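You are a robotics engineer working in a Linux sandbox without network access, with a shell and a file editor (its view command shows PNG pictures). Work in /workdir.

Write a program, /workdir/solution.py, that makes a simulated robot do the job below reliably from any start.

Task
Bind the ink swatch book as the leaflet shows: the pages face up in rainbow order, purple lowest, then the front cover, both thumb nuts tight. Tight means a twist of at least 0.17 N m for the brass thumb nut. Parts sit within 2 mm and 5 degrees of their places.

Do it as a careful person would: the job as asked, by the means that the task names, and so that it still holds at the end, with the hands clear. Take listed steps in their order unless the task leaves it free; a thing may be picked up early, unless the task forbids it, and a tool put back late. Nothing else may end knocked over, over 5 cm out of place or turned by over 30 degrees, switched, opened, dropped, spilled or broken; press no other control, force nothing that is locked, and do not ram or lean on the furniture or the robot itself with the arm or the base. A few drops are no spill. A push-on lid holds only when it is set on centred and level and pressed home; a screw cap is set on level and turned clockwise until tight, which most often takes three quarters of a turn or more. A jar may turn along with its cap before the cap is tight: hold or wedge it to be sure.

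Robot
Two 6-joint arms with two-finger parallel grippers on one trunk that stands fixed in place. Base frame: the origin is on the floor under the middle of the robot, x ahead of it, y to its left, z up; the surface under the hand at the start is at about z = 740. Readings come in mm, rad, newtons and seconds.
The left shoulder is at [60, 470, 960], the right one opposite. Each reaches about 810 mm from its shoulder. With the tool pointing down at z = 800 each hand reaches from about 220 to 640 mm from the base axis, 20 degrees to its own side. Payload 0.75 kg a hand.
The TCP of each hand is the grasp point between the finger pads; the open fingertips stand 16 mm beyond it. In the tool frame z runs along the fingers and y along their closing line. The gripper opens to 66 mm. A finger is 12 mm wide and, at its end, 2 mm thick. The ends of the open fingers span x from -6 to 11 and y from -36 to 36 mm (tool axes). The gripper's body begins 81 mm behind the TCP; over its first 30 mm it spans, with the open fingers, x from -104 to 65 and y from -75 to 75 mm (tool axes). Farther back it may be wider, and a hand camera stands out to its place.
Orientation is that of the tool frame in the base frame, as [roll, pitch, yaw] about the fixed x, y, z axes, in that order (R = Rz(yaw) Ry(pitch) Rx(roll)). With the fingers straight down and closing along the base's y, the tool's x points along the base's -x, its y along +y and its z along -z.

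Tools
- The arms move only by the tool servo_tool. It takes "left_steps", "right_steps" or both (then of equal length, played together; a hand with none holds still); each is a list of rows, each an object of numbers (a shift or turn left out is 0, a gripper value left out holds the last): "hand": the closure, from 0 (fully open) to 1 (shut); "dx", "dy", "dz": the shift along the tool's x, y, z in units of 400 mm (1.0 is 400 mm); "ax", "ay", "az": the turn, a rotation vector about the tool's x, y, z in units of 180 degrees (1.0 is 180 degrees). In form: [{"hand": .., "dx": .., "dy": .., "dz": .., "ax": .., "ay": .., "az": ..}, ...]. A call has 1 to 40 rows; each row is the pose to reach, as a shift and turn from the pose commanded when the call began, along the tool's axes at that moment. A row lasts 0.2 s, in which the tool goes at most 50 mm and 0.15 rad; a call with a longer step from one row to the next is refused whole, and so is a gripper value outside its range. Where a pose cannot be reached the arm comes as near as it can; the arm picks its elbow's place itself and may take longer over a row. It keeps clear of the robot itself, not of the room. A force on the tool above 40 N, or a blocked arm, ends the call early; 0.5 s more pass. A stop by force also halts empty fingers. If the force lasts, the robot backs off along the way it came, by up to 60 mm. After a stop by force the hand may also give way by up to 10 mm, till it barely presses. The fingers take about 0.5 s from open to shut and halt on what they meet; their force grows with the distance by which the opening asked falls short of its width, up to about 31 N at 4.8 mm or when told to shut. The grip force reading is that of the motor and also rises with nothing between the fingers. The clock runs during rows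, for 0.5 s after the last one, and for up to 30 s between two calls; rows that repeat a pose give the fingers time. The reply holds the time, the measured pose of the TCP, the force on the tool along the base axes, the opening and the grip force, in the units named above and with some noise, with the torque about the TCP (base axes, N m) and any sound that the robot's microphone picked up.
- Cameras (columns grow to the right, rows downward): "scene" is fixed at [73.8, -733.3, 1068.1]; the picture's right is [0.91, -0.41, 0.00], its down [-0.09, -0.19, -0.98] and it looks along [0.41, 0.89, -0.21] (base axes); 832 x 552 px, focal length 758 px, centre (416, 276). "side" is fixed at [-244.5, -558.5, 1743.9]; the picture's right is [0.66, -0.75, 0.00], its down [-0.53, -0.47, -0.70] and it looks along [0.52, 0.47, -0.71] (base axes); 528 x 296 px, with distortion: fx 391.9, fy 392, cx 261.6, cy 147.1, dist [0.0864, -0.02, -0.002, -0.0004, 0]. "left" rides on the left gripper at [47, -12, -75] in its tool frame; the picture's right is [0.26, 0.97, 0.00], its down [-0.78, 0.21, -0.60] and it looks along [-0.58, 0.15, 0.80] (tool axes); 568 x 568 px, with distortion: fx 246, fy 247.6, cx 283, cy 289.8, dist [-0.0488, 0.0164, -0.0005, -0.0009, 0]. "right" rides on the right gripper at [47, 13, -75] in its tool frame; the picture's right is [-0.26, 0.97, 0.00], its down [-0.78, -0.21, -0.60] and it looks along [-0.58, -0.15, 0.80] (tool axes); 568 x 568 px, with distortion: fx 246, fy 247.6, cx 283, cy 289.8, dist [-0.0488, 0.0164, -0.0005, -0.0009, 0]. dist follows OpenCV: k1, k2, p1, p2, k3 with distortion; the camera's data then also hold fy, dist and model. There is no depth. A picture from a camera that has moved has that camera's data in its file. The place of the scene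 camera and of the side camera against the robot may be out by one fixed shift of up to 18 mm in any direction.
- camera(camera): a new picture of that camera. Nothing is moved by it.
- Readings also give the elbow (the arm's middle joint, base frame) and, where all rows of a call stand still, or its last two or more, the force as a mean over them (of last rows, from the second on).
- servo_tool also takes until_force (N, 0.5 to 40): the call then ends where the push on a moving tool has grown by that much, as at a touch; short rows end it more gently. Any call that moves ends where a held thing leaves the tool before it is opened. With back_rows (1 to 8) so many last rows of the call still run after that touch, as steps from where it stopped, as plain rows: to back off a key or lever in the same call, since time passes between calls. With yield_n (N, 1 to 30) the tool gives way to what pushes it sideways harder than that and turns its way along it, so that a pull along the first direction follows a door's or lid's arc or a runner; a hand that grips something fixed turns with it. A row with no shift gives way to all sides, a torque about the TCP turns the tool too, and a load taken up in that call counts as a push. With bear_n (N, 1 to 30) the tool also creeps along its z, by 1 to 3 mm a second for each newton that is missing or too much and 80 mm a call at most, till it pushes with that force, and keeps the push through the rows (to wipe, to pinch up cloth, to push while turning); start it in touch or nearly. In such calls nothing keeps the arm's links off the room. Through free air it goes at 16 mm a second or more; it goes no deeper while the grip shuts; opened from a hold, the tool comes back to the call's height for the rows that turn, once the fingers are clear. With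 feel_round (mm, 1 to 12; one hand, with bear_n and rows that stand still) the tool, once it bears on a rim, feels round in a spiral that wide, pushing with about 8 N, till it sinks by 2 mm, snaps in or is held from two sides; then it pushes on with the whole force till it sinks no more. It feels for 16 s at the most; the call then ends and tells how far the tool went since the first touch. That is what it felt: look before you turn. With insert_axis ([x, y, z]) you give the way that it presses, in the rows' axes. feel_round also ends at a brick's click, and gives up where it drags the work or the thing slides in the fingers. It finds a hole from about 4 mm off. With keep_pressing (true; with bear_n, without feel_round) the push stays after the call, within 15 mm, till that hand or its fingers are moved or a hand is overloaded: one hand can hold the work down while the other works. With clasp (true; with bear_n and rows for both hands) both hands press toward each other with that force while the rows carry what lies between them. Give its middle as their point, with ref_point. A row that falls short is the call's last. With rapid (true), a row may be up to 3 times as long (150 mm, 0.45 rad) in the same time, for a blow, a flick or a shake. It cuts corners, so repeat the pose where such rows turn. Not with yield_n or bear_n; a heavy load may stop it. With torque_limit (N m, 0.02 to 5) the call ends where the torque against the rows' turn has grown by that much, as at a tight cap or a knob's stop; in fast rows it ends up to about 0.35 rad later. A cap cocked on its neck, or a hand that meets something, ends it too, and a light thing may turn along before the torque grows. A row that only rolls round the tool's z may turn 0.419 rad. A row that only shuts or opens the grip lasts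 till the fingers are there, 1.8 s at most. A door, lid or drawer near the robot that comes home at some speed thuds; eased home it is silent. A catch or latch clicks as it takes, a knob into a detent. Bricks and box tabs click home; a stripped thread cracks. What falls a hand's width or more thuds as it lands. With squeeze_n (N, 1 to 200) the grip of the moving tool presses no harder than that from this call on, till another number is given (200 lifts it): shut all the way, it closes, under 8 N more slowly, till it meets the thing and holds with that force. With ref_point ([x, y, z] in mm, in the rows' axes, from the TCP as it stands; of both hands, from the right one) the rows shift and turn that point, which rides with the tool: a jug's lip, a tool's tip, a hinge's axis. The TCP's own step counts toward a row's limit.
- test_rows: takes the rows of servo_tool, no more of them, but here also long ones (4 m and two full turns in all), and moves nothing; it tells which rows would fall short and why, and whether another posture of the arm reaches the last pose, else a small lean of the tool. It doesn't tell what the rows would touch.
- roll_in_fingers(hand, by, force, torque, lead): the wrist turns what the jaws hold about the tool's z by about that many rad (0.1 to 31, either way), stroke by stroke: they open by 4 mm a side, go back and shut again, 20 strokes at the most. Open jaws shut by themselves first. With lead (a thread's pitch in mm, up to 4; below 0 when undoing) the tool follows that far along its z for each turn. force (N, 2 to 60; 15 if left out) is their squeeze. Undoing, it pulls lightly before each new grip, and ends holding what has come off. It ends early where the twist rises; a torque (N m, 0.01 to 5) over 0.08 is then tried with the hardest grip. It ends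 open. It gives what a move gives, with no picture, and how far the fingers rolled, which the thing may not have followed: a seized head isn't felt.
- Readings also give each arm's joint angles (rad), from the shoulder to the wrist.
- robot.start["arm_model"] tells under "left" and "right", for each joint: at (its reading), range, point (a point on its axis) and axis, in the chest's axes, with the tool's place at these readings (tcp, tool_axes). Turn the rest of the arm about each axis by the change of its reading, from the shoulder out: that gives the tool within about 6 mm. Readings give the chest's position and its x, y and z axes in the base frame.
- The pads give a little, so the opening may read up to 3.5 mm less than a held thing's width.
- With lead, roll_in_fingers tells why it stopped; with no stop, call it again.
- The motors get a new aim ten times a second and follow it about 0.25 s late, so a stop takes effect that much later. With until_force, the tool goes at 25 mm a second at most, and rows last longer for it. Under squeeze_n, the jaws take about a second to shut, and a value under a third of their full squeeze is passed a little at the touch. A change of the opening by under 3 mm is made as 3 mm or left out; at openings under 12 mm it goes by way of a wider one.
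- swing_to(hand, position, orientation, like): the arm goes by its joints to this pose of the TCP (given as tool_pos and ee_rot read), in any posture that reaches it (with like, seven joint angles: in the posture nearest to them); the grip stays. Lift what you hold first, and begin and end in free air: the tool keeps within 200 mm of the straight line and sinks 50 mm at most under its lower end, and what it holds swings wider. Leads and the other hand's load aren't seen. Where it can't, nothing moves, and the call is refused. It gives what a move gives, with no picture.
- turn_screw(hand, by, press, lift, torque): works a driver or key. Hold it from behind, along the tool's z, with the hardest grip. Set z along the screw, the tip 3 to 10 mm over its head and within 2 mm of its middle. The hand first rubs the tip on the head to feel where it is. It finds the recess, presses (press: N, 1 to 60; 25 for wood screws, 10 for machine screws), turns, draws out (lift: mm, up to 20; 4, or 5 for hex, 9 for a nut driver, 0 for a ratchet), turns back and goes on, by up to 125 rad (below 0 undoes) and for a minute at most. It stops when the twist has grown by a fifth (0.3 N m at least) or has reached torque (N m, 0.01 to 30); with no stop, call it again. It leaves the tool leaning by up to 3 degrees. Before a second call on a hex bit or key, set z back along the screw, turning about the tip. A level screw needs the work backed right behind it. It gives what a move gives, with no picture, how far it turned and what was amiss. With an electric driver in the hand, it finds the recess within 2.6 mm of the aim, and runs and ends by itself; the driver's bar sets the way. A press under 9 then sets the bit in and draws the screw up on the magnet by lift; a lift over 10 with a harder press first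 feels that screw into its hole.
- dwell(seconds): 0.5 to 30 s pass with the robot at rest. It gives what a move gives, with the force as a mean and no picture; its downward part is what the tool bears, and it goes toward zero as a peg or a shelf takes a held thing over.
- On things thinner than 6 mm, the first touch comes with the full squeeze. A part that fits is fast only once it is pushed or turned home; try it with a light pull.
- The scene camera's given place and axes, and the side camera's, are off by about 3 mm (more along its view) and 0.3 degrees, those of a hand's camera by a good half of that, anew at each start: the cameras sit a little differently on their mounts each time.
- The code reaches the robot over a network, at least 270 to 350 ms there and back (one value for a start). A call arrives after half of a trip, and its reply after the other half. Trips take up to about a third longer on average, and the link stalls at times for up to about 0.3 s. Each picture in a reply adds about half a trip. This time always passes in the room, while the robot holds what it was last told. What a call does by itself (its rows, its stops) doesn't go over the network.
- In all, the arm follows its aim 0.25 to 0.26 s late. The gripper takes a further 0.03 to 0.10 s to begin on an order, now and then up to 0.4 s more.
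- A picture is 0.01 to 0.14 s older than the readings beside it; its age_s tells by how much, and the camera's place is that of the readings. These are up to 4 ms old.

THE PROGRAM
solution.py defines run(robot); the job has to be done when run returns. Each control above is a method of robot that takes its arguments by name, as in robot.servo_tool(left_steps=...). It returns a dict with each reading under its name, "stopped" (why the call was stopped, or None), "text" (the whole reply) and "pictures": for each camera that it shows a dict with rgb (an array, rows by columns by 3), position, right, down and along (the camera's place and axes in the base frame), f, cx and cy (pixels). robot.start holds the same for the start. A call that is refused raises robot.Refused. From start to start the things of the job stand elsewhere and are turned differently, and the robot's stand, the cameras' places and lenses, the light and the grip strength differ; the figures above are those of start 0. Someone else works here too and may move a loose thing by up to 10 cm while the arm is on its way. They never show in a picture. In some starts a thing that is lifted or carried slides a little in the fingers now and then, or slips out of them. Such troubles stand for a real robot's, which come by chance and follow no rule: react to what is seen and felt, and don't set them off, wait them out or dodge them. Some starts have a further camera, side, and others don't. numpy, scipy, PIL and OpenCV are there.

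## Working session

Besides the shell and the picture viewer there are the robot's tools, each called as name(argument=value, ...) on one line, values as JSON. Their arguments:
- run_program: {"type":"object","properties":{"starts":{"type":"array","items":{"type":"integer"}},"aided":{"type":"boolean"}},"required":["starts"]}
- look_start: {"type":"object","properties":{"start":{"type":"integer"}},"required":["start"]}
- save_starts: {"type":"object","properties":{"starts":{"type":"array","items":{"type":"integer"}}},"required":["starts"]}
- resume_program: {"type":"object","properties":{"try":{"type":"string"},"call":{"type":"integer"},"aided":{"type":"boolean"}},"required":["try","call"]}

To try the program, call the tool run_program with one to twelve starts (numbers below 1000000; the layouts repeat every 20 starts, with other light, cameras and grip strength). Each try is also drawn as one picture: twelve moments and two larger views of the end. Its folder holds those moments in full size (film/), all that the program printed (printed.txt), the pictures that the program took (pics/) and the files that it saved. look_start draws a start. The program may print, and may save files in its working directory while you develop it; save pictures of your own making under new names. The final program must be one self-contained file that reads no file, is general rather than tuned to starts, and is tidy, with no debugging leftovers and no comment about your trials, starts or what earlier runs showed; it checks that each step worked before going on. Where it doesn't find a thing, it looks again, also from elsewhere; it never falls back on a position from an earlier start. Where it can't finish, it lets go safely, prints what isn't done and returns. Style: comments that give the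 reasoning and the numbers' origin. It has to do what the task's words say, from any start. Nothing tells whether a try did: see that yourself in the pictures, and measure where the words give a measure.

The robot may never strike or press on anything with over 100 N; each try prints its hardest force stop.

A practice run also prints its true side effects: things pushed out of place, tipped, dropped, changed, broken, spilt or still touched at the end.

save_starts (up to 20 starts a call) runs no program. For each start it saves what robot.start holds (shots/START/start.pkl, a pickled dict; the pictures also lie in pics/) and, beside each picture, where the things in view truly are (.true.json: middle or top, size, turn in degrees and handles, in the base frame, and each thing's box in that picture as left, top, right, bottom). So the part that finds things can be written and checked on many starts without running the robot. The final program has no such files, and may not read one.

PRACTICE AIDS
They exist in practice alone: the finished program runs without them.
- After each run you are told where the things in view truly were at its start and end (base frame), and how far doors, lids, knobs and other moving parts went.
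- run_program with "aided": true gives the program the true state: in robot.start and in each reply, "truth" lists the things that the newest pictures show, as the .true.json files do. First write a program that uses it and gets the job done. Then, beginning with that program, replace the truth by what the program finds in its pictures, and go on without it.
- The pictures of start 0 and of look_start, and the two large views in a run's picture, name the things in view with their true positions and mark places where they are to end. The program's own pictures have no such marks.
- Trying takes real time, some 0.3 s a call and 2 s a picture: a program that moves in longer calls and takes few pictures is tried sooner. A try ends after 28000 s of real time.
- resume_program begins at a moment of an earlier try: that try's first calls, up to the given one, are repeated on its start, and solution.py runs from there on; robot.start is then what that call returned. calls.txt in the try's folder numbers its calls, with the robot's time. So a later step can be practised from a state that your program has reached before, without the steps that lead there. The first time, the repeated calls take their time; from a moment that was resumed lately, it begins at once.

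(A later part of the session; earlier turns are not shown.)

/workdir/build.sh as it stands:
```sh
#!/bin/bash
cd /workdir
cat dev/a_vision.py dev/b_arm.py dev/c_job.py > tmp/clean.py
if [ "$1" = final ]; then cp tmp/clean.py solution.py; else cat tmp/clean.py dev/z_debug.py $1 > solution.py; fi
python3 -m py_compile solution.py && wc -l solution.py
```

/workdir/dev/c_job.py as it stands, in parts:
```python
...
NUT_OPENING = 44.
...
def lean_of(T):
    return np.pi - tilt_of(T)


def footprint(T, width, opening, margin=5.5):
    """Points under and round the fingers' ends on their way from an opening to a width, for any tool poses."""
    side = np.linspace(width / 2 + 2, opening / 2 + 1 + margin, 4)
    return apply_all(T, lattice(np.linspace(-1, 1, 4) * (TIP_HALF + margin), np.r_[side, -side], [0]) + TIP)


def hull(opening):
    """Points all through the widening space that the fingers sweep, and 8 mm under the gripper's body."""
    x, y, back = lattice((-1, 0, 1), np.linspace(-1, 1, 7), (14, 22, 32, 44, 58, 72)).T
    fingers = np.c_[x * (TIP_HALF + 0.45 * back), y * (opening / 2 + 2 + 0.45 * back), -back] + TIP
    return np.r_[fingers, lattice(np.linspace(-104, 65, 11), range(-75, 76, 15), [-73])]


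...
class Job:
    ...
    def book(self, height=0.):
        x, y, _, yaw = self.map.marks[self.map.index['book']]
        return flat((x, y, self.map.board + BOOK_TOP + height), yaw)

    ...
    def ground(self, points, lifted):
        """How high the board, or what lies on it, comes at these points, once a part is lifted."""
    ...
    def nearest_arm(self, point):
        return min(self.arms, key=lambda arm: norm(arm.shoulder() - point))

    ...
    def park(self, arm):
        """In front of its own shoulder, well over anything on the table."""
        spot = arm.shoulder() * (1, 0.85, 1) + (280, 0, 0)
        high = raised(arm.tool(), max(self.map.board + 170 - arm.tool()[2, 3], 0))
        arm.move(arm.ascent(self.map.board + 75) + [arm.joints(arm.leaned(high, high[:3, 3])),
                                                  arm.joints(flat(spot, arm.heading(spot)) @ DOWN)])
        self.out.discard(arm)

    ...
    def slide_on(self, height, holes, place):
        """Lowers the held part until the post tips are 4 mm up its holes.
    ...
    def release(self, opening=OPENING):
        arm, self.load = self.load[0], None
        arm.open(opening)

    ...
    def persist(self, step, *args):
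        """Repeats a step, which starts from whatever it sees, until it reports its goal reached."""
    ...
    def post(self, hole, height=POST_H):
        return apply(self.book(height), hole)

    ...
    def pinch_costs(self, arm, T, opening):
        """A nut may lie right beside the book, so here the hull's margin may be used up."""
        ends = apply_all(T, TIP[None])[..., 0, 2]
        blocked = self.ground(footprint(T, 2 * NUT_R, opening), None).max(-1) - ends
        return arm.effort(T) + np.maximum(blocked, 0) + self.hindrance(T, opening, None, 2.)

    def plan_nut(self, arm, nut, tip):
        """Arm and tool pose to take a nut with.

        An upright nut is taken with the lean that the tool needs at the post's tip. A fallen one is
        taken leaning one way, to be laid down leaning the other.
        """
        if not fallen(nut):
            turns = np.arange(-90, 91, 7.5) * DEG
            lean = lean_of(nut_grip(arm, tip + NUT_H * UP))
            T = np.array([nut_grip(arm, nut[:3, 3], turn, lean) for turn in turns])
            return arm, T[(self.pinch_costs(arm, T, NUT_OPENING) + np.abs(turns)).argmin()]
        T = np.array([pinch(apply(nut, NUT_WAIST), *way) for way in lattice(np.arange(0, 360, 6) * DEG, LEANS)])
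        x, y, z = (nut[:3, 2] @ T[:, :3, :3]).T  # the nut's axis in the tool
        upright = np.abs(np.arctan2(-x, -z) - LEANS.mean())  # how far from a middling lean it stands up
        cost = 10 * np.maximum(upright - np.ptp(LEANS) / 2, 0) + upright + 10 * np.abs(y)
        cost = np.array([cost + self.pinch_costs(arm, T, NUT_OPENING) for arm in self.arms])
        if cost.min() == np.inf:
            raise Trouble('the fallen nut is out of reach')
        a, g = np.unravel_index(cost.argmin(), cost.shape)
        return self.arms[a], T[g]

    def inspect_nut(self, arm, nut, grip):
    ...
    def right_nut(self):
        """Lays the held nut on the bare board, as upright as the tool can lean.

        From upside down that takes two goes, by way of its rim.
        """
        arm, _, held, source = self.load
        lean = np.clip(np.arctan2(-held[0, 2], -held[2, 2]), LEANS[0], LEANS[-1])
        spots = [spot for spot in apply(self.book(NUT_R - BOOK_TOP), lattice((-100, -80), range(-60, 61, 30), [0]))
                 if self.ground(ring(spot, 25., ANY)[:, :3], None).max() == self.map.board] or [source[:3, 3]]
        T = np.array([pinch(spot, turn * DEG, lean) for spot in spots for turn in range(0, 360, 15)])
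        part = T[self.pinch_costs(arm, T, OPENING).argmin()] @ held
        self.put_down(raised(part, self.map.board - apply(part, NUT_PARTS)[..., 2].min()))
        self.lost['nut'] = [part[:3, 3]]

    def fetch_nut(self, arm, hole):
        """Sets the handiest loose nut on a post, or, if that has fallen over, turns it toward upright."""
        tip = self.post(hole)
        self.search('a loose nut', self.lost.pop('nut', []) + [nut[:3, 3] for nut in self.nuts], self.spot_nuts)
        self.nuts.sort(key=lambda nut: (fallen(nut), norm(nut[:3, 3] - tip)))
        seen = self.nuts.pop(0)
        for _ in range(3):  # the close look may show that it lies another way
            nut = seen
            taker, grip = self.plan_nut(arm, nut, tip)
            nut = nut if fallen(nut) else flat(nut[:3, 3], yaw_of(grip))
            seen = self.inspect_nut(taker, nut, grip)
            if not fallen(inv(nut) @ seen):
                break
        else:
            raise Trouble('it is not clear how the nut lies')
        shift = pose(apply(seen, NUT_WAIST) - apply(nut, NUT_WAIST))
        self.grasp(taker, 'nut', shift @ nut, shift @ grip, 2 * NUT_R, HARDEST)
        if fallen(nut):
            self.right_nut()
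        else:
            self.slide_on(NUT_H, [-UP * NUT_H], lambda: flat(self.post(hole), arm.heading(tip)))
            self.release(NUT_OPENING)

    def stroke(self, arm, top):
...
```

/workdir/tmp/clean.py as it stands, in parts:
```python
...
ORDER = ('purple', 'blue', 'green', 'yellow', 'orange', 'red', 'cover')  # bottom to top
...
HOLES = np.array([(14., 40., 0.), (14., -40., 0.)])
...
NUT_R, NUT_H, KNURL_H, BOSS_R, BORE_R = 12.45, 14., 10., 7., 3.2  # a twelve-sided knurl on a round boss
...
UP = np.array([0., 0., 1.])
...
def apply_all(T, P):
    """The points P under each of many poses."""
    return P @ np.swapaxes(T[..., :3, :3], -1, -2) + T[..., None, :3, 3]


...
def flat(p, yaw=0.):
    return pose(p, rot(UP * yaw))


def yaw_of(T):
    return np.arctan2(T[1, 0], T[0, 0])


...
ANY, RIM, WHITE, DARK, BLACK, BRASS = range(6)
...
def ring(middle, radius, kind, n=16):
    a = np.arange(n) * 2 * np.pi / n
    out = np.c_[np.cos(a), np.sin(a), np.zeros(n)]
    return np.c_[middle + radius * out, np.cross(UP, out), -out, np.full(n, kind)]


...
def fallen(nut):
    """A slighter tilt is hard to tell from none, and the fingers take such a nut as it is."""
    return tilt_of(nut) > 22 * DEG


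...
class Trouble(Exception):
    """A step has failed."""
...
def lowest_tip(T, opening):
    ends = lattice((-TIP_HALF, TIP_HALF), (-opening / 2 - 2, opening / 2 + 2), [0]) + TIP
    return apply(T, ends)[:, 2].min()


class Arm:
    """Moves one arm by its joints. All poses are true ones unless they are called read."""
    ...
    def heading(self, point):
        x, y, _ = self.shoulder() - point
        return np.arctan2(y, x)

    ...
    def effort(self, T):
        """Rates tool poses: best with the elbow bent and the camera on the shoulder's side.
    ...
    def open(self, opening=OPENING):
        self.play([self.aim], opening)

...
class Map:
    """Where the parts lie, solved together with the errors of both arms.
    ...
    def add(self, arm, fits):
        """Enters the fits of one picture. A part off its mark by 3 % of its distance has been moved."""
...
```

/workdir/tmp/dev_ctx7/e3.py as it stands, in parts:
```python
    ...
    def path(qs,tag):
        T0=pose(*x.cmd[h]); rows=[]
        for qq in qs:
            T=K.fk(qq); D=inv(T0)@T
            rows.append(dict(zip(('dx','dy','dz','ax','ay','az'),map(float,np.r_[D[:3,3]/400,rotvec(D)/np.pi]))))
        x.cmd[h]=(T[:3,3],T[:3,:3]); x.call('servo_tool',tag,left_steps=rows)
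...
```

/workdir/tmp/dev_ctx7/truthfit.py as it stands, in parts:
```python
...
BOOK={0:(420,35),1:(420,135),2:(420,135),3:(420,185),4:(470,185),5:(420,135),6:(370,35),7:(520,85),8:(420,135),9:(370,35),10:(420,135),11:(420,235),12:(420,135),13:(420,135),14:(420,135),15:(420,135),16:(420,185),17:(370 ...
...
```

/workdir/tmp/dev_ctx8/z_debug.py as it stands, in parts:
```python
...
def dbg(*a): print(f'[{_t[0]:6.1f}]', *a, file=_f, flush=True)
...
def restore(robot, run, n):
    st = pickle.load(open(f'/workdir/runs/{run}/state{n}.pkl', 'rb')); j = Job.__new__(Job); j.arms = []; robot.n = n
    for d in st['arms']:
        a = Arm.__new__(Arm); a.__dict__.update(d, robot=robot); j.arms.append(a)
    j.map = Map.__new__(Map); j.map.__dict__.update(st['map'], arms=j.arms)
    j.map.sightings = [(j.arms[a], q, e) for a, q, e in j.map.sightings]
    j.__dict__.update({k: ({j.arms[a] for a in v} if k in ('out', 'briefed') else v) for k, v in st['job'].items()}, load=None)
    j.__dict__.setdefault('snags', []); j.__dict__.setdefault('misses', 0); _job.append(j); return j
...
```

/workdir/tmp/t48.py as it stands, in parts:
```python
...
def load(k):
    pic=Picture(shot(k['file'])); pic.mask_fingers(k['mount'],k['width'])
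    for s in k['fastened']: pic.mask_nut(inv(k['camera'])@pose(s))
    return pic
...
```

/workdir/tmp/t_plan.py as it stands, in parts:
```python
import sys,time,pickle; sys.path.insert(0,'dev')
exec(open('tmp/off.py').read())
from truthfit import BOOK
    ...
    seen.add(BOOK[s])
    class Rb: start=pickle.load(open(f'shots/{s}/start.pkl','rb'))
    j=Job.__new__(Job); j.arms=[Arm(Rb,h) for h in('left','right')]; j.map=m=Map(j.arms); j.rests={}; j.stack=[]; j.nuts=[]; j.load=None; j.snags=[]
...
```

```bash
cd /workdir; cat > tmp/t52.py <<'EOF'
import sys,time,pickle; sys.path.insert(0,'dev')
exec(open('tmp/off.py').read())
from truthfit import BOOK
LAY=dict(purple=(0,-190),blue=(88,190),green=(-88,-190),yellow=(-88,190),orange=(88,-190),red=(0,190),cover=(92,0))
seen=set()
for s in range(20):
    if BOOK[s] in seen: continue
    seen.add(BOOK[s])
    class Rb: start=pickle.load(open(f'shots/{s}/start.pkl','rb'))
    j=Job.__new__(Job); j.arms=[Arm(Rb,h) for h in('left','right')]; j.map=m=Map(j.arms); j.rests={}; j.stack=[]; j.nuts=[]; j.load=None; j.snags=[]
    def put(n,T): m.index[n]=len(m.marks); m.marks.append(np.r_[T[:3,3],yaw_of(T)]); m.latest[n]=T
    for n,p in LAY.items(): put(n,flat((*np.add(BOOK[s],p),763))); j.rests[n]=m.index[n]
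    put('book',flat((*BOOK[s],765)))
    for n in ORDER: j.stack.append(n); put(n,j.book(3*len(j.stack)))
    bad=[];tot=0
    for dx,dy in [(x,y) for x in (-130,-110,-88,-66,-52,-46,-23,0,23,46,60) for y in range(-130,131,13)]:
        p=np.r_[np.add(BOOK[s],(dx,dy)),764.]
        if j.ground(ring(p,NUT_R,ANY)[:,:3],None).max()>751: continue
        for hole in HOLES:
            tot+=1
            arm=j.nearest_arm(j.post(hole))
            a,T=j.plan_nut(arm,flat(p),j.post(hole))
            floor=j.ground(footprint(T,44,2*NUT_R,3.),None).max()-1-lowest_tip(T,44)
            P=apply_all(T,hull(44.)); depth=(j.ground(P,None)-P[:,2]).max()
            if floor>2 or depth>12 or a.effort(T)==np.inf: bad.append((dx,dy,a.side[0],round(floor),round(depth),round(float(a.effort(T)),1)))
    print(s,BOOK[s],tot,len(bad),bad[:60])
EOF
time python3 tmp/t52.py
```

```text
0 (420, 35) 384 51 [(-66, 130, 'r', 7, -10, 0.2), (-46, 78, 'r', 33, -9, 0.2), (-46, 91, 'r', -3, 20, 0.2), (-23, 91, 'r', -3, 22, 0.2), (-23, 104, 'r', -3, 17, 0.2), (-23, 117, 'r', -3, 13, 0.2), (-23, 130, 'r', -3, 13, 0.2), (0, -91, 'l', -4, 15, 0.2), (0, 91, 'r', -3, 26, 0.2), (0, 104, 'r', -3, 21, 0.2), (0, 117, 'r', -3, 22, 0.2), (0, 130, 'r', 5, -8, inf), (23, -91, 'l', -4, 16, 0.2), (23, 91, 'r', -3, 26, 0.2), (23, 104, 'r', -3, 25, 0.2), (23, 117, 'r', -5, -10, inf), (23, 130, 'r', -5, -17, inf), (46, -78, 'l', -3, 16, 0.2), (46, -65, 'l', -4, 22, 0.2), (46, -65, 'r', -4, 12, 0.2), (46, -52, 'l', -4, 22, 0.2), (46, -52, 'r', -4, 20, 0.2), (46, -39, 'l', -4, 22, 0.2), (46, -39, 'r', -4, 21, 0.2), (46, -26, 'l', -4, 21, 0.2), (46, -26, 'r', -4, 22, 0.2), (46, -13, 'l', -4, 20, 0.2), (46, -13, 'r', -3, 23, 0.2), (46, 0, 'l', -5, 15, 0.2), (46, 0, 'r', -3, 32, 0.2), (46, 13, 'r', -3, 35, 0.2), (46, 26, 'r',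 -3, 35, 0.2), (46, 39, 'r', -3, 38, 0.2), (46, 52, 'r', -3, 33, 0.2), (46, 65, 'r', -3, 31, 0.2), (46, 78, 'r', -3, 27, 0.2), (46, 91, 'r', -3, 26, 0.2), (46, 104, 'r', -5, 0, inf), (46, 117, 'r', -5, -17, inf), (46, 130, 'r', -5, -7, inf), (60, 0, 'r', 7, 17, 0.2), (60, 13, 'r', 7, 23, 0.2), (60, 26, 'r', 7, 24, 0.2), (60, 39, 'r', 7, 26, 0.2), (60, 52, 'r', 7, 27, 0.2), (60, 65, 'r', -3, 26, 0.2), (60, 78, 'r', -3, 24, 0.2), (60, 91, 'r', -5, 9, inf), (60, 104, 'r', -5, -17, inf), (60, 117, 'r', -5, -16, inf), (60, 130, 'r', 5, -7, inf)]
1 (420, 135) 384 0 []
3 (420, 185) 384 2 [(46, 13, 'l', -5, 18, 0.0), (46, 13, 'l', -5, 18, 0.0)]
4 (470, 185) 384 0 []
6 (370, 35) 384 29 [(-66, 130, 'r', 7, -11, 0.2), (-46, 78, 'r', 33, -11, 0.3), (-23, 91, 'r', -3, 18, 0.2), (0, 91, 'r', -3, 19, 0.2), (0, 104, 'r', -3, 13, 0.2), (23, 91, 'r', -3, 20, 0.2), (23, 104, 'r', -3, 15, 0.2), (23, 130, 'r', 7, 12, 0.2), (46, -65, 'l', -4, 14, 0.2), (46, -52, 'l', -4, 16, 0.2), (46, -13, 'r', -4, 20, 0.2), (46, 0, 'r', -4, 22, 0.2), (46, 13, 'r', -3, 23, 0.2), (46, 26, 'r', -3, 30, 0.2), (46, 39, 'r', -3, 33, 0.2), (46, 52, 'r', -3, 27, 0.2), (46, 65, 'r', -3, 25, 0.2), (46, 78, 'r', -3, 20, 0.2), (46, 91, 'r', -3, 15, 0.2), (46, 130, 'r', -5, -16, inf), (60, 13, 'r', -3, 13, 0.2), (60, 26, 'r', -3, 17, 0.2), (60, 39, 'r', -3, 19, 0.2), (60, 52, 'r', 7, 20, 0.2), (60, 65, 'r', -3, 19, 0.2), (60, 78, 'r', -3, 15, 0.2), (60, 104, 'r', -3, 15, 0.2), (60, 117, 'r', -3, 17, 0.2), (60, 130, 'r', 5, -8, inf)]
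7 (520, 85) 384 62 [(-23, -91, 'l', -3, 17, 0.2), (-23, -91, 'l', -3, 17, 0.2), (0, -130, 'l', 7, -5, 0.2), (0, -130, 'l', 7, -5, 0.2), (0, -104, 'l', -3, 13, 0.2), (0, -104, 'l', -3, 13, 0.2), (0, -91, 'l', -3, 20, 0.2), (0, -91, 'l', -3, 20, 0.2), (23, -130, 'l', 7, 6, 0.2), (23, -130, 'l', 7, 6, 0.2), (23, -104, 'l', -3, 14, 0.2), (23, -104, 'l', -3, 14, 0.2), (23, -91, 'l', -3, 19, 0.2), (23, -91, 'l', -3, 19, 0.2), (46, -130, 'l', -3, 15, 0.2), (46, -130, 'l', -3, 15, 0.2), (46, -117, 'l', -3, 12, 0.2), (46, -91, 'l', -3, 15, 0.2), (46, -91, 'l', -3, 15, 0.2), (46, -78, 'l', -3, 20, 0.2), (46, -78, 'l', -3, 20, 0.2), (46, -65, 'l', -3, 25, 0.2), (46, -65, 'l', -3, 25, 0.2), (46, -52, 'l', -3, 25, 0.2), (46, -52, 'l', -3, 25, 0.2), (46, -39, 'l', -3, 26, 0.2), (46, -39, 'l', -3, 26, 0.2), (46, -26, 'l', -3, 24, 0.2), (46, -26, 'l', -3, 24, 0.2), (46, -13, 'l', -3, 23, 0.2), (46, -13, 'l', -3, 23, 0.2), (46, 0, 'l', -4, 22, 0.2), (46, 0, 'l', -4, 22, 0.2), (46, 13, 'l', -4, 21, 0.2), (46, 13, 'l', -4, 21, 0.1), (46, 26, 'l', -4, 21, 0.2), (46, 26, 'l', -4, 21, 0.0), (46, 39, 'l', -4, 20, 0.2), (46, 39, 'l', -4, 21, 0.0), (46, 52, 'l', -4, 20, 0.2), (46, 52, 'l', -4, 21, 0.0), (46, 65, 'l', -4, 19, 0.1), (60, -130, 'l', 5, -8, inf), (60, -130, 'l', 5, -8, inf), (60, -117, 'l', -3, 16, 0.2), (60, -117, 'l', -3, 16, 0.2), (60, -104, 'l', -3, 16, 0.2), (60, -104, 'l', -3, 16, 0.2), (60, -78, 'l', -3, 16, 0.2), (60, -78, 'l', -3, 16, 0.2), (60, -65, 'l', -3, 14, 0.2), (60, -65, 'l', -3, 14, 0.2), (60, -52, 'l', 7, 20, 0.2), (60, -52, 'l', 7, 20, 0.2), (60, -39, 'l', -3, 19, 0.2), (60, -39, 'l', -3, 19, 0.2), (60, -26, 'l', -3, 17, 0.2), (60, -26, 'l', -3, 17, 0.2), (60, -13, 'l', -3, 15, 0.2), (60, -13, 'l', -3, 15, 0.2)]
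11 (420, 235) 384 0 []
18 (520, 135) 384 26 [(0, -91, 'l', -4, 15, 0.2), (0, -91, 'l', -4, 15, 0.2), (23, -130, 'l', 7, -7, 0.2), (23, -130, 'l', 7, -7, 0.2), (23, -91, 'l', -4, 16, 0.2), (23, -91, 'l', -4, 16, 0.2), (46, -78, 'l', -4, 16, 0.2), (46, -78, 'l', -4, 16, 0.2), (46, -65, 'l', -4, 22, 0.2), (46, -65, 'l', -4, 22, 0.2), (46, -52, 'l', -4, 22, 0.2), (46, -52, 'l', -4, 22, 0.2), (46, -39, 'l', -4, 21, 0.2), (46, -39, 'l', -4, 21, 0.2), (46, -26, 'l', -4, 21, 0.2), (46, -26, 'l', -4, 21, 0.2), (46, -13, 'l', -4, 20, 0.2), (46, -13, 'l', -4, 20, 0.2), (46, 0, 'l', -4, 20, 0.2), (46, 0, 'l', -4, 20, 0.2), (46, 13, 'l', -5, 19, 0.2), (46, 13, 'l', -4, 19, 0.0), (46, 39, 'l', -4, 16, 0.0), (46, 52, 'l', -4, 16, 0.0), (60, -52, 'l', 6, 8, 0.2), (60, -52, 'l', 6, 8, 0.2)]
19 (470, 35) 384 83 [(-66, 130, 'r', 7, -7, 0.2), (-52, 130, 'r', -5, -17, inf), (-46, 52, 'r', 27, -8, 0.2), (-46, 65, 'r', 33, -8, 0.2), (-46, 78, 'r', 33, -5, 0.3), (-46, 91, 'r', -3, 24, 0.2), (-46, 130, 'r', -5, -17, inf), (-23, -91, 'l', -3, 17, 0.2), (-23, 91, 'r', -3, 28, 0.2), (-23, 104, 'r', -3, 26, 0.2), (-23, 117, 'r', -5, -13, inf), (-23, 130, 'r', 5, -8, inf), (0, -130, 'l', 7, 4, 0.2), (0, -104, 'l', -3, 14, 0.2), (0, -91, 'l', -3, 20, 0.2), (0, 91, 'r', -3, 36, 0.2), (0, 104, 'r', -5, 9, inf), (0, 117, 'r', -5, -7, inf), (0, 130, 'r', 5, -7, inf), (23, -130, 'l', 7, 11, 0.2), (23, -104, 'l', -3, 15, 0.2), (23, -91, 'l', -3, 20, 0.2), (23, 91, 'r', 31, 18, inf), (23, 104, 'r', -5, 9, inf), (23, 117, 'r', -5, -13, inf), (23, 130, 'r', -5, -17, inf), (46, -130, 'l', -3, 19, 0.2), (46, -117, 'l', -3, 17, 0.2), (46, -104, 'l', -3, 12, 0.2), (46, -91, 'l', -3, 16, 0.2), (46, -78, 'l', -3, 20, 0.2), (46, -65, 'l', -3, 25, 0.2), (46, -65, 'r', -3, 23, 0.2), (46, -52, 'l', -3, 26, 0.2), (46, -52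, 'r', -3, 24, 0.2), (46, -39, 'l', -3, 29, 0.2), (46, -39, 'r', -3, 24, 0.2), (46, -26, 'l', -3, 26, 0.2), (46, -26, 'r', -3, 27, 0.2), (46, -13, 'l', -3, 23, 0.2), (46, -13, 'r', -3, 30, 0.2), (46, 0, 'l', -4, 22, 0.2), (46, 0, 'r', -3, 34, 0.2), (46, 13, 'l', -4, 21, 0.2), (46, 13, 'r', 33, 25, 0.2), (46, 26, 'l', -4, 20, 0.2), (46, 26, 'r', -3, 41, 0.2), (46, 39, 'l', -4, 20, 0.2), (46, 39, 'r', -3, 40, 0.2), (46, 52, 'l', -5, 19, 0.2), (46, 52, 'r', 33, 39, 0.2), (46, 65, 'r', 31, 32, inf), (46, 78, 'r', 31, 19, inf), (46, 91, 'r', -5, 18, inf), (46, 104, 'r', -5, -12, inf), (46, 117, 'r', -5, -17, inf), (46, 130, 'r', -5, -9, inf), (60, -130, 'l', 5, -8, inf), (60, -117, 'l', -3, 18, 0.2), (60, -104, 'l', -3, 16, 0.2)]
real	0m49.477s
user	0m50.789s
sys	0m0.088s
```

```bash
cd /workdir; python3 - <<'EOF'
p='dev/c_job.py'; s=open(p).read()
def rep(a,b):
    global s
    assert s.count(a)==1,(s.count(a),a); s=s.replace(a,b)
rep('''        """Arm and tool pose to take a nut with.

        An upright nut is taken with the lean that the tool needs at the post's tip. A fallen one is
        taken leaning one way, to be laid down leaning the other.
        """''','''        """Arm and tool pose to take a nut with, and whether it can then go straight to the post.

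        For that it is taken with the lean that the post's arm needs at the tip. A nut that is hemmed
        in or has fallen over is taken by either arm, leaning any way, to be laid down better.
        """''')
rep('''            return arm, T[(self.pinch_costs(arm, T, NUT_OPENING) + np.abs(turns)).argmin()]
''','''            cost = self.pinch_costs(arm, T, NUT_OPENING) + np.abs(turns)
            if cost.min() < 5:
                return arm, T[cost.argmin()], True
''')
rep("raise Trouble('the fallen nut is out of reach')","raise Trouble('the nut is out of reach')")
rep("        return self.arms[a], T[g]\n","        return self.arms[a], T[g], False\n")
rep("taker, grip = self.plan_nut(arm, nut, tip)","taker, grip, straight = self.plan_nut(arm, nut, tip)")
rep('''        if fallen(nut):
            self.right_nut()
        else:
            self.slide_on(NUT_H, [-UP * NUT_H], lambda: flat(self.post(hole), arm.heading(tip)))
            self.release(NUT_OPENING)
''','''        if straight:
            self.slide_on(NUT_H, [-UP * NUT_H], lambda: flat(self.post(hole), arm.heading(tip)))
            self.release(NUT_OPENING)
        else:
            self.right_nut()
''')
rep('''"""Sets the handiest loose nut on a post, or, if that has fallen over, turns it toward upright."""''',
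    '''"""Sets the handiest loose nut on a post, or else lays it where and how it can be taken."""''')
rep('''"""Lays the held nut on the bare board, as upright as the tool can lean.''','''"""Lays the held nut on the bare board before the book, as upright as the tool can lean.''')
open(p,'w').write(s)
p='tmp/t52.py'; s=open(p).read()
s=s.replace("a,T=j.plan_nut(arm,flat(p),j.post(hole))","a,T,st=j.plan_nut(arm,flat(p),j.post(hole)); rel+=[] if st else [(dx,dy)]").replace("bad=[];tot=0","bad=[];tot=0;rel=[]").replace("depth>12","depth>4").replace("print(s,BOOK[s],tot,","print(s,BOOK[s],tot,'relay',len(rel),[r for r in rel if r[0]<-60],'bad',")
open(p,'w').write(s)
EOF
./build.sh; time python3 tmp/t52.py
```

```text
1639 solution.py
0 (420, 35) 384 relay 88 [(-66, 130)] bad 12 [(46, -65, 'r', -5, 11, 0.9), (46, -65, 'r', -5, 11, 0.9), (46, -52, 'r', -5, 12, 1.0), (46, -52, 'r', -5, 12, 1.0), (46, -39, 'r', -4, 17, 1.0), (46, -39, 'r', -4, 17, 1.0), (46, -26, 'l', -4, 12, 1.1), (46, -26, 'l', -4, 12, 1.1), (46, -13, 'l', -5, 11, 1.0), (46, -13, 'l', -5, 11, 1.0), (46, 0, 'l', -5, 10, 1.0), (46, 0, 'l', -5, 10, 1.0)]
1 (420, 135) 384 relay 48 [] bad 0 []
3 (420, 185) 384 relay 44 [] bad 0 []
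4 (470, 185) 384 relay 46 [] bad 0 []
6 (370, 35) 384 relay 77 [(-66, 130)] bad 0 []
7 (520, 85) 384 relay 88 [] bad 36 [(46, -78, 'l', -4, 19, 1.1), (46, -78, 'l', -4, 19, 1.1), (46, -65, 'l', -3, 24, 0.5), (46, -65, 'l', -3, 24, 0.5), (46, -52, 'l', -4, 23, 1.3), (46, -52, 'l', -4, 23, 1.3), (46, -39, 'l', -4, 23, 0.8), (46, -39, 'l', -4, 23, 0.8), (46, -26, 'l', -4, 22, 0.9), (46, -26, 'l', -4, 22, 0.9), (46, -13, 'l', -4, 20, 1.0), (46, -13, 'l', -4, 20, 1.0), (46, 0, 'l', -4, 18, 1.1), (46, 0, 'l', -4, 18, 1.1), (46, 13, 'l', -4, 17, 0.9), (46, 13, 'l', -4, 17, 0.9), (46, 26, 'l', -4, 12, 1.2), (46, 26, 'l', -4, 12, 1.2), (46, 39, 'l', -5, 12, 1.0), (46, 39, 'l', -5, 12, 1.0), (46, 52, 'l', -5, 11, 0.9), (46, 52, 'l', -5, 11, 0.9), (46, 65, 'l', -5, 11, 0.8), (46, 65, 'l', -5, 11, 0.8), (60, -78, 'l', -4, 11, 1.1), (60, -78, 'l', -4, 11, 1.1), (60, -65, 'l', 6, 13, 1.1), (60, -65, 'l', 6, 13, 1.1), (60, -52, 'l', 6, 15, 1.2), (60, -52, 'l', 6, 15, 1.2), (60, -39, 'l', -4, 17, 0.9), (60, -39, 'l', -4, 17, 0.9), (60, -26, 'l', -4, 14, 0.9), (60, -26, 'l', -4, 14, 0.9), (60, -13, 'l', -4, 10, 1.2), (60, -13, 'l', -4, 10, 1.2)]
11 (420, 235) 384 relay 49 [] bad 0 []
18 (520, 135) 384 relay 64 [] bad 18 [(46, -78, 'l', -4, 15, 0.9), (46, -78, 'l', -4, 15, 0.9), (46, -65, 'l', -4, 15, 0.9), (46, -65, 'l', -4, 15, 0.9), (46, -52, 'l', -4, 19, 0.8), (46, -52, 'l', -4, 19, 0.8), (46, -39, 'l', -4, 17, 1.0), (46, -39, 'l', -4, 17, 1.0), (46, -26, 'l', -4, 17, 0.8), (46, -26, 'l', -4, 17, 0.8), (46, -13, 'l', -5, 12, 1.2), (46, -13, 'l', -5, 12, 1.2), (46, 0, 'l', -5, 11, 1.0), (46, 0, 'l', -5, 11, 1.0), (46, 13, 'l', -5, 11, 0.9), (46, 13, 'l', -5, 11, 0.9), (46, 26, 'l', -5, 10, 0.9), (46, 26, 'l', -5, 10, 0.9)]
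19 (470, 35) 384 relay 103 [] bad 29 [(-66, 130, 'r', 7, -7, 0.2), (46, -65, 'r', -4, 19, 0.9), (46, -65, 'r', -4, 19, 0.9), (46, -52, 'r', -4, 21, 1.0), (46, -52, 'r', -4, 21, 1.0), (46, -39, 'r', -4, 22, 0.9), (46, -39, 'r', -4, 22, 0.9), (46, -26, 'l', -4, 22, 1.2), (46, -26, 'l', -4, 22, 1.2), (46, -13, 'l', -4, 20, 1.0), (46, -13, 'l', -4, 20, 1.0), (46, 0, 'l', -4, 18, 1.0), (46, 0, 'l', -4, 18, 1.0), (46, 13, 'l', -4, 17, 1.0), (46, 13, 'l', -4, 17, 1.0), (46, 26, 'l', -5, 12, 1.2), (46, 26, 'l', -5, 12, 1.2), (46, 39, 'l', -5, 11, 0.9), (46, 39, 'l', -5, 11, 0.9), (46, 52, 'l', -5, 10, 1.1), (46, 52, 'l', -5, 10, 1.1), (60, -52, 'r', -4, 12, 0.9), (60, -52, 'r', -4, 12, 0.9), (60, -39, 'r', -4, 14, 0.9), (60, -39, 'r', -4, 14, 0.9), (60, -26, 'l', -4, 14, 1.0), (60, -26, 'l', -4, 14, 1.0), (60, -13, 'l', -4, 12, 0.9), (60, -13, 'l', -4, 12, 0.9)]
real	1m45.601s
user	1m44.515s
sys	0m2.659s
```

```bash
cd /workdir; cat > dev/x9.py <<'EOF'
def _run(robot):
    j = restore(robot, '032_start203', 273)
    j.persist(j.fasten, HOLES[0]); print('one')
    plan, count = Job.plan_nut, [0]
    def forced(s, arm, nut, tip):
        if count[0] == 0:
            count[0] = 1
            keep = Job.pinch_costs; calls = [0]
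            def pc(s, *a):
                calls[0] += 1
                return keep(s, *a) + 10 * (calls[0] == 1)
            Job.pinch_costs = pc
            try: r = plan(s, arm, nut, tip)
            finally: Job.pinch_costs = keep
        else: r = plan(s, arm, nut, tip)
        dbg('plan_nut', r[0].side, r[2], np.degrees(lean_of(r[1])))
        return r
    Job.plan_nut = forced
    j.persist(j.fasten, HOLES[1]); print('two')
    for arm in j.arms: j.park(arm)
EOF
./build.sh dev/x9.py; sed -n 271,275p runs/032_start203/calls.txt | cut -c1-120
```

```text
1659 solution.py
271 522.9 s dwell
272 523.2 s camera
273 526.8 s servo_tool
274 530.0 s servo_tool
275 532.5 s servo_tool
```

resume_program(try="032_start203", call=273)

```text
start 203: the program ran to its end; ended at 1838 s after 469 calls; force stops 0; side effects: none; picture: runs/033_start203/film.png
truly, at the start (base frame, mm): purple swatch page middle [416.0, -5.0, 761.0], turned -90.0 degrees; blue swatch page middle [504.0, 375.0, 761.0], turned -90.0 degrees; green swatch page middle [328.0, -5.0, 761.0], turned -90.0 degrees; yellow swatch page middle [328.0, 375.0, 761.0], turned -90.0 degrees; orange swatch page middle [504.0, -5.0, 761.0], turned -90.0 degrees; red swatch page middle [416.0, 375.0, 761.0], turned -90.0 degrees; front cover middle [512.0, 185.0, 761.0], turned -90.0 degrees; brass thumb nut middle [332.0, 225.0, 757.0], turned -90.0 degrees; brass thumb nut middle [332.0, 145.0, 757.0], turned -90.0 degrees; back cover with posts middle [420.0, 185.0, 780.0], turned -90.0 degrees; swatch book board middle [420.0, 185.0, 753.0], turned -90.0 degrees; leaf-stamped t-shirt middle [448.0, -256.0, 770.0], its own corners (two of the hem, then the upper outer ends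) [[467.0, -208.0, 742.0], [462.0, -273.0, 741.0], [465.0, -340.0, 741.0], [409.0, -194.0, 741.0]], the middle of its top edge [437.0, -309.0, 767.0], 21% lying open; leaflet middle [691.0, 104.0, 873.0], turned -94.0 degrees
truly, at the end (base frame, mm): purple swatch page middle [416.0, 186.0, 767.0], turned -91.0 degrees; blue swatch page middle [416.0, 187.0, 770.0], turned -91.0 degrees; green swatch page middle [416.0, 187.0, 773.0], turned -91.0 degrees; yellow swatch page middle [416.0, 187.0, 776.0], turned -91.0 degrees; orange swatch page middle [416.0, 187.0, 779.0], turned -90.0 degrees; red swatch page middle [416.0, 187.0, 782.0], turned -90.0 degrees; front cover middle [420.0, 187.0, 785.0], turned -90.0 degrees; brass thumb nut middle [435.0, 226.0, 794.0], turned -140.0 degrees; brass thumb nut middle [434.0, 146.0, 794.0], turned -100.0 degrees; folded yellow t-shirt middle [400.0, -565.0, 771.0], turned -89.0 degrees; leaf-stamped t-shirt middle [448.0, -256.0, 770.0], its own corners (two of the hem, then the upper outer ends) [[467.0, -208.0, 742.0], [462.0, -273.0, 741.0], [465.0, -340.0, 741.0], [409.0, -194.0, 741.0]], the middle of its top edge [437.0, -309.0, 767.0], 21% lying open; folded yellow t-shirt middle [410.0, -560.0, 750.0], turned -91.0 degrees; back cover with posts middle [420.0, 187.0, 780.0], turned -90.0 degrees; swatch book board middle [420.0, 186.0, 753.0], turned -90.0 degrees
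one
two
```

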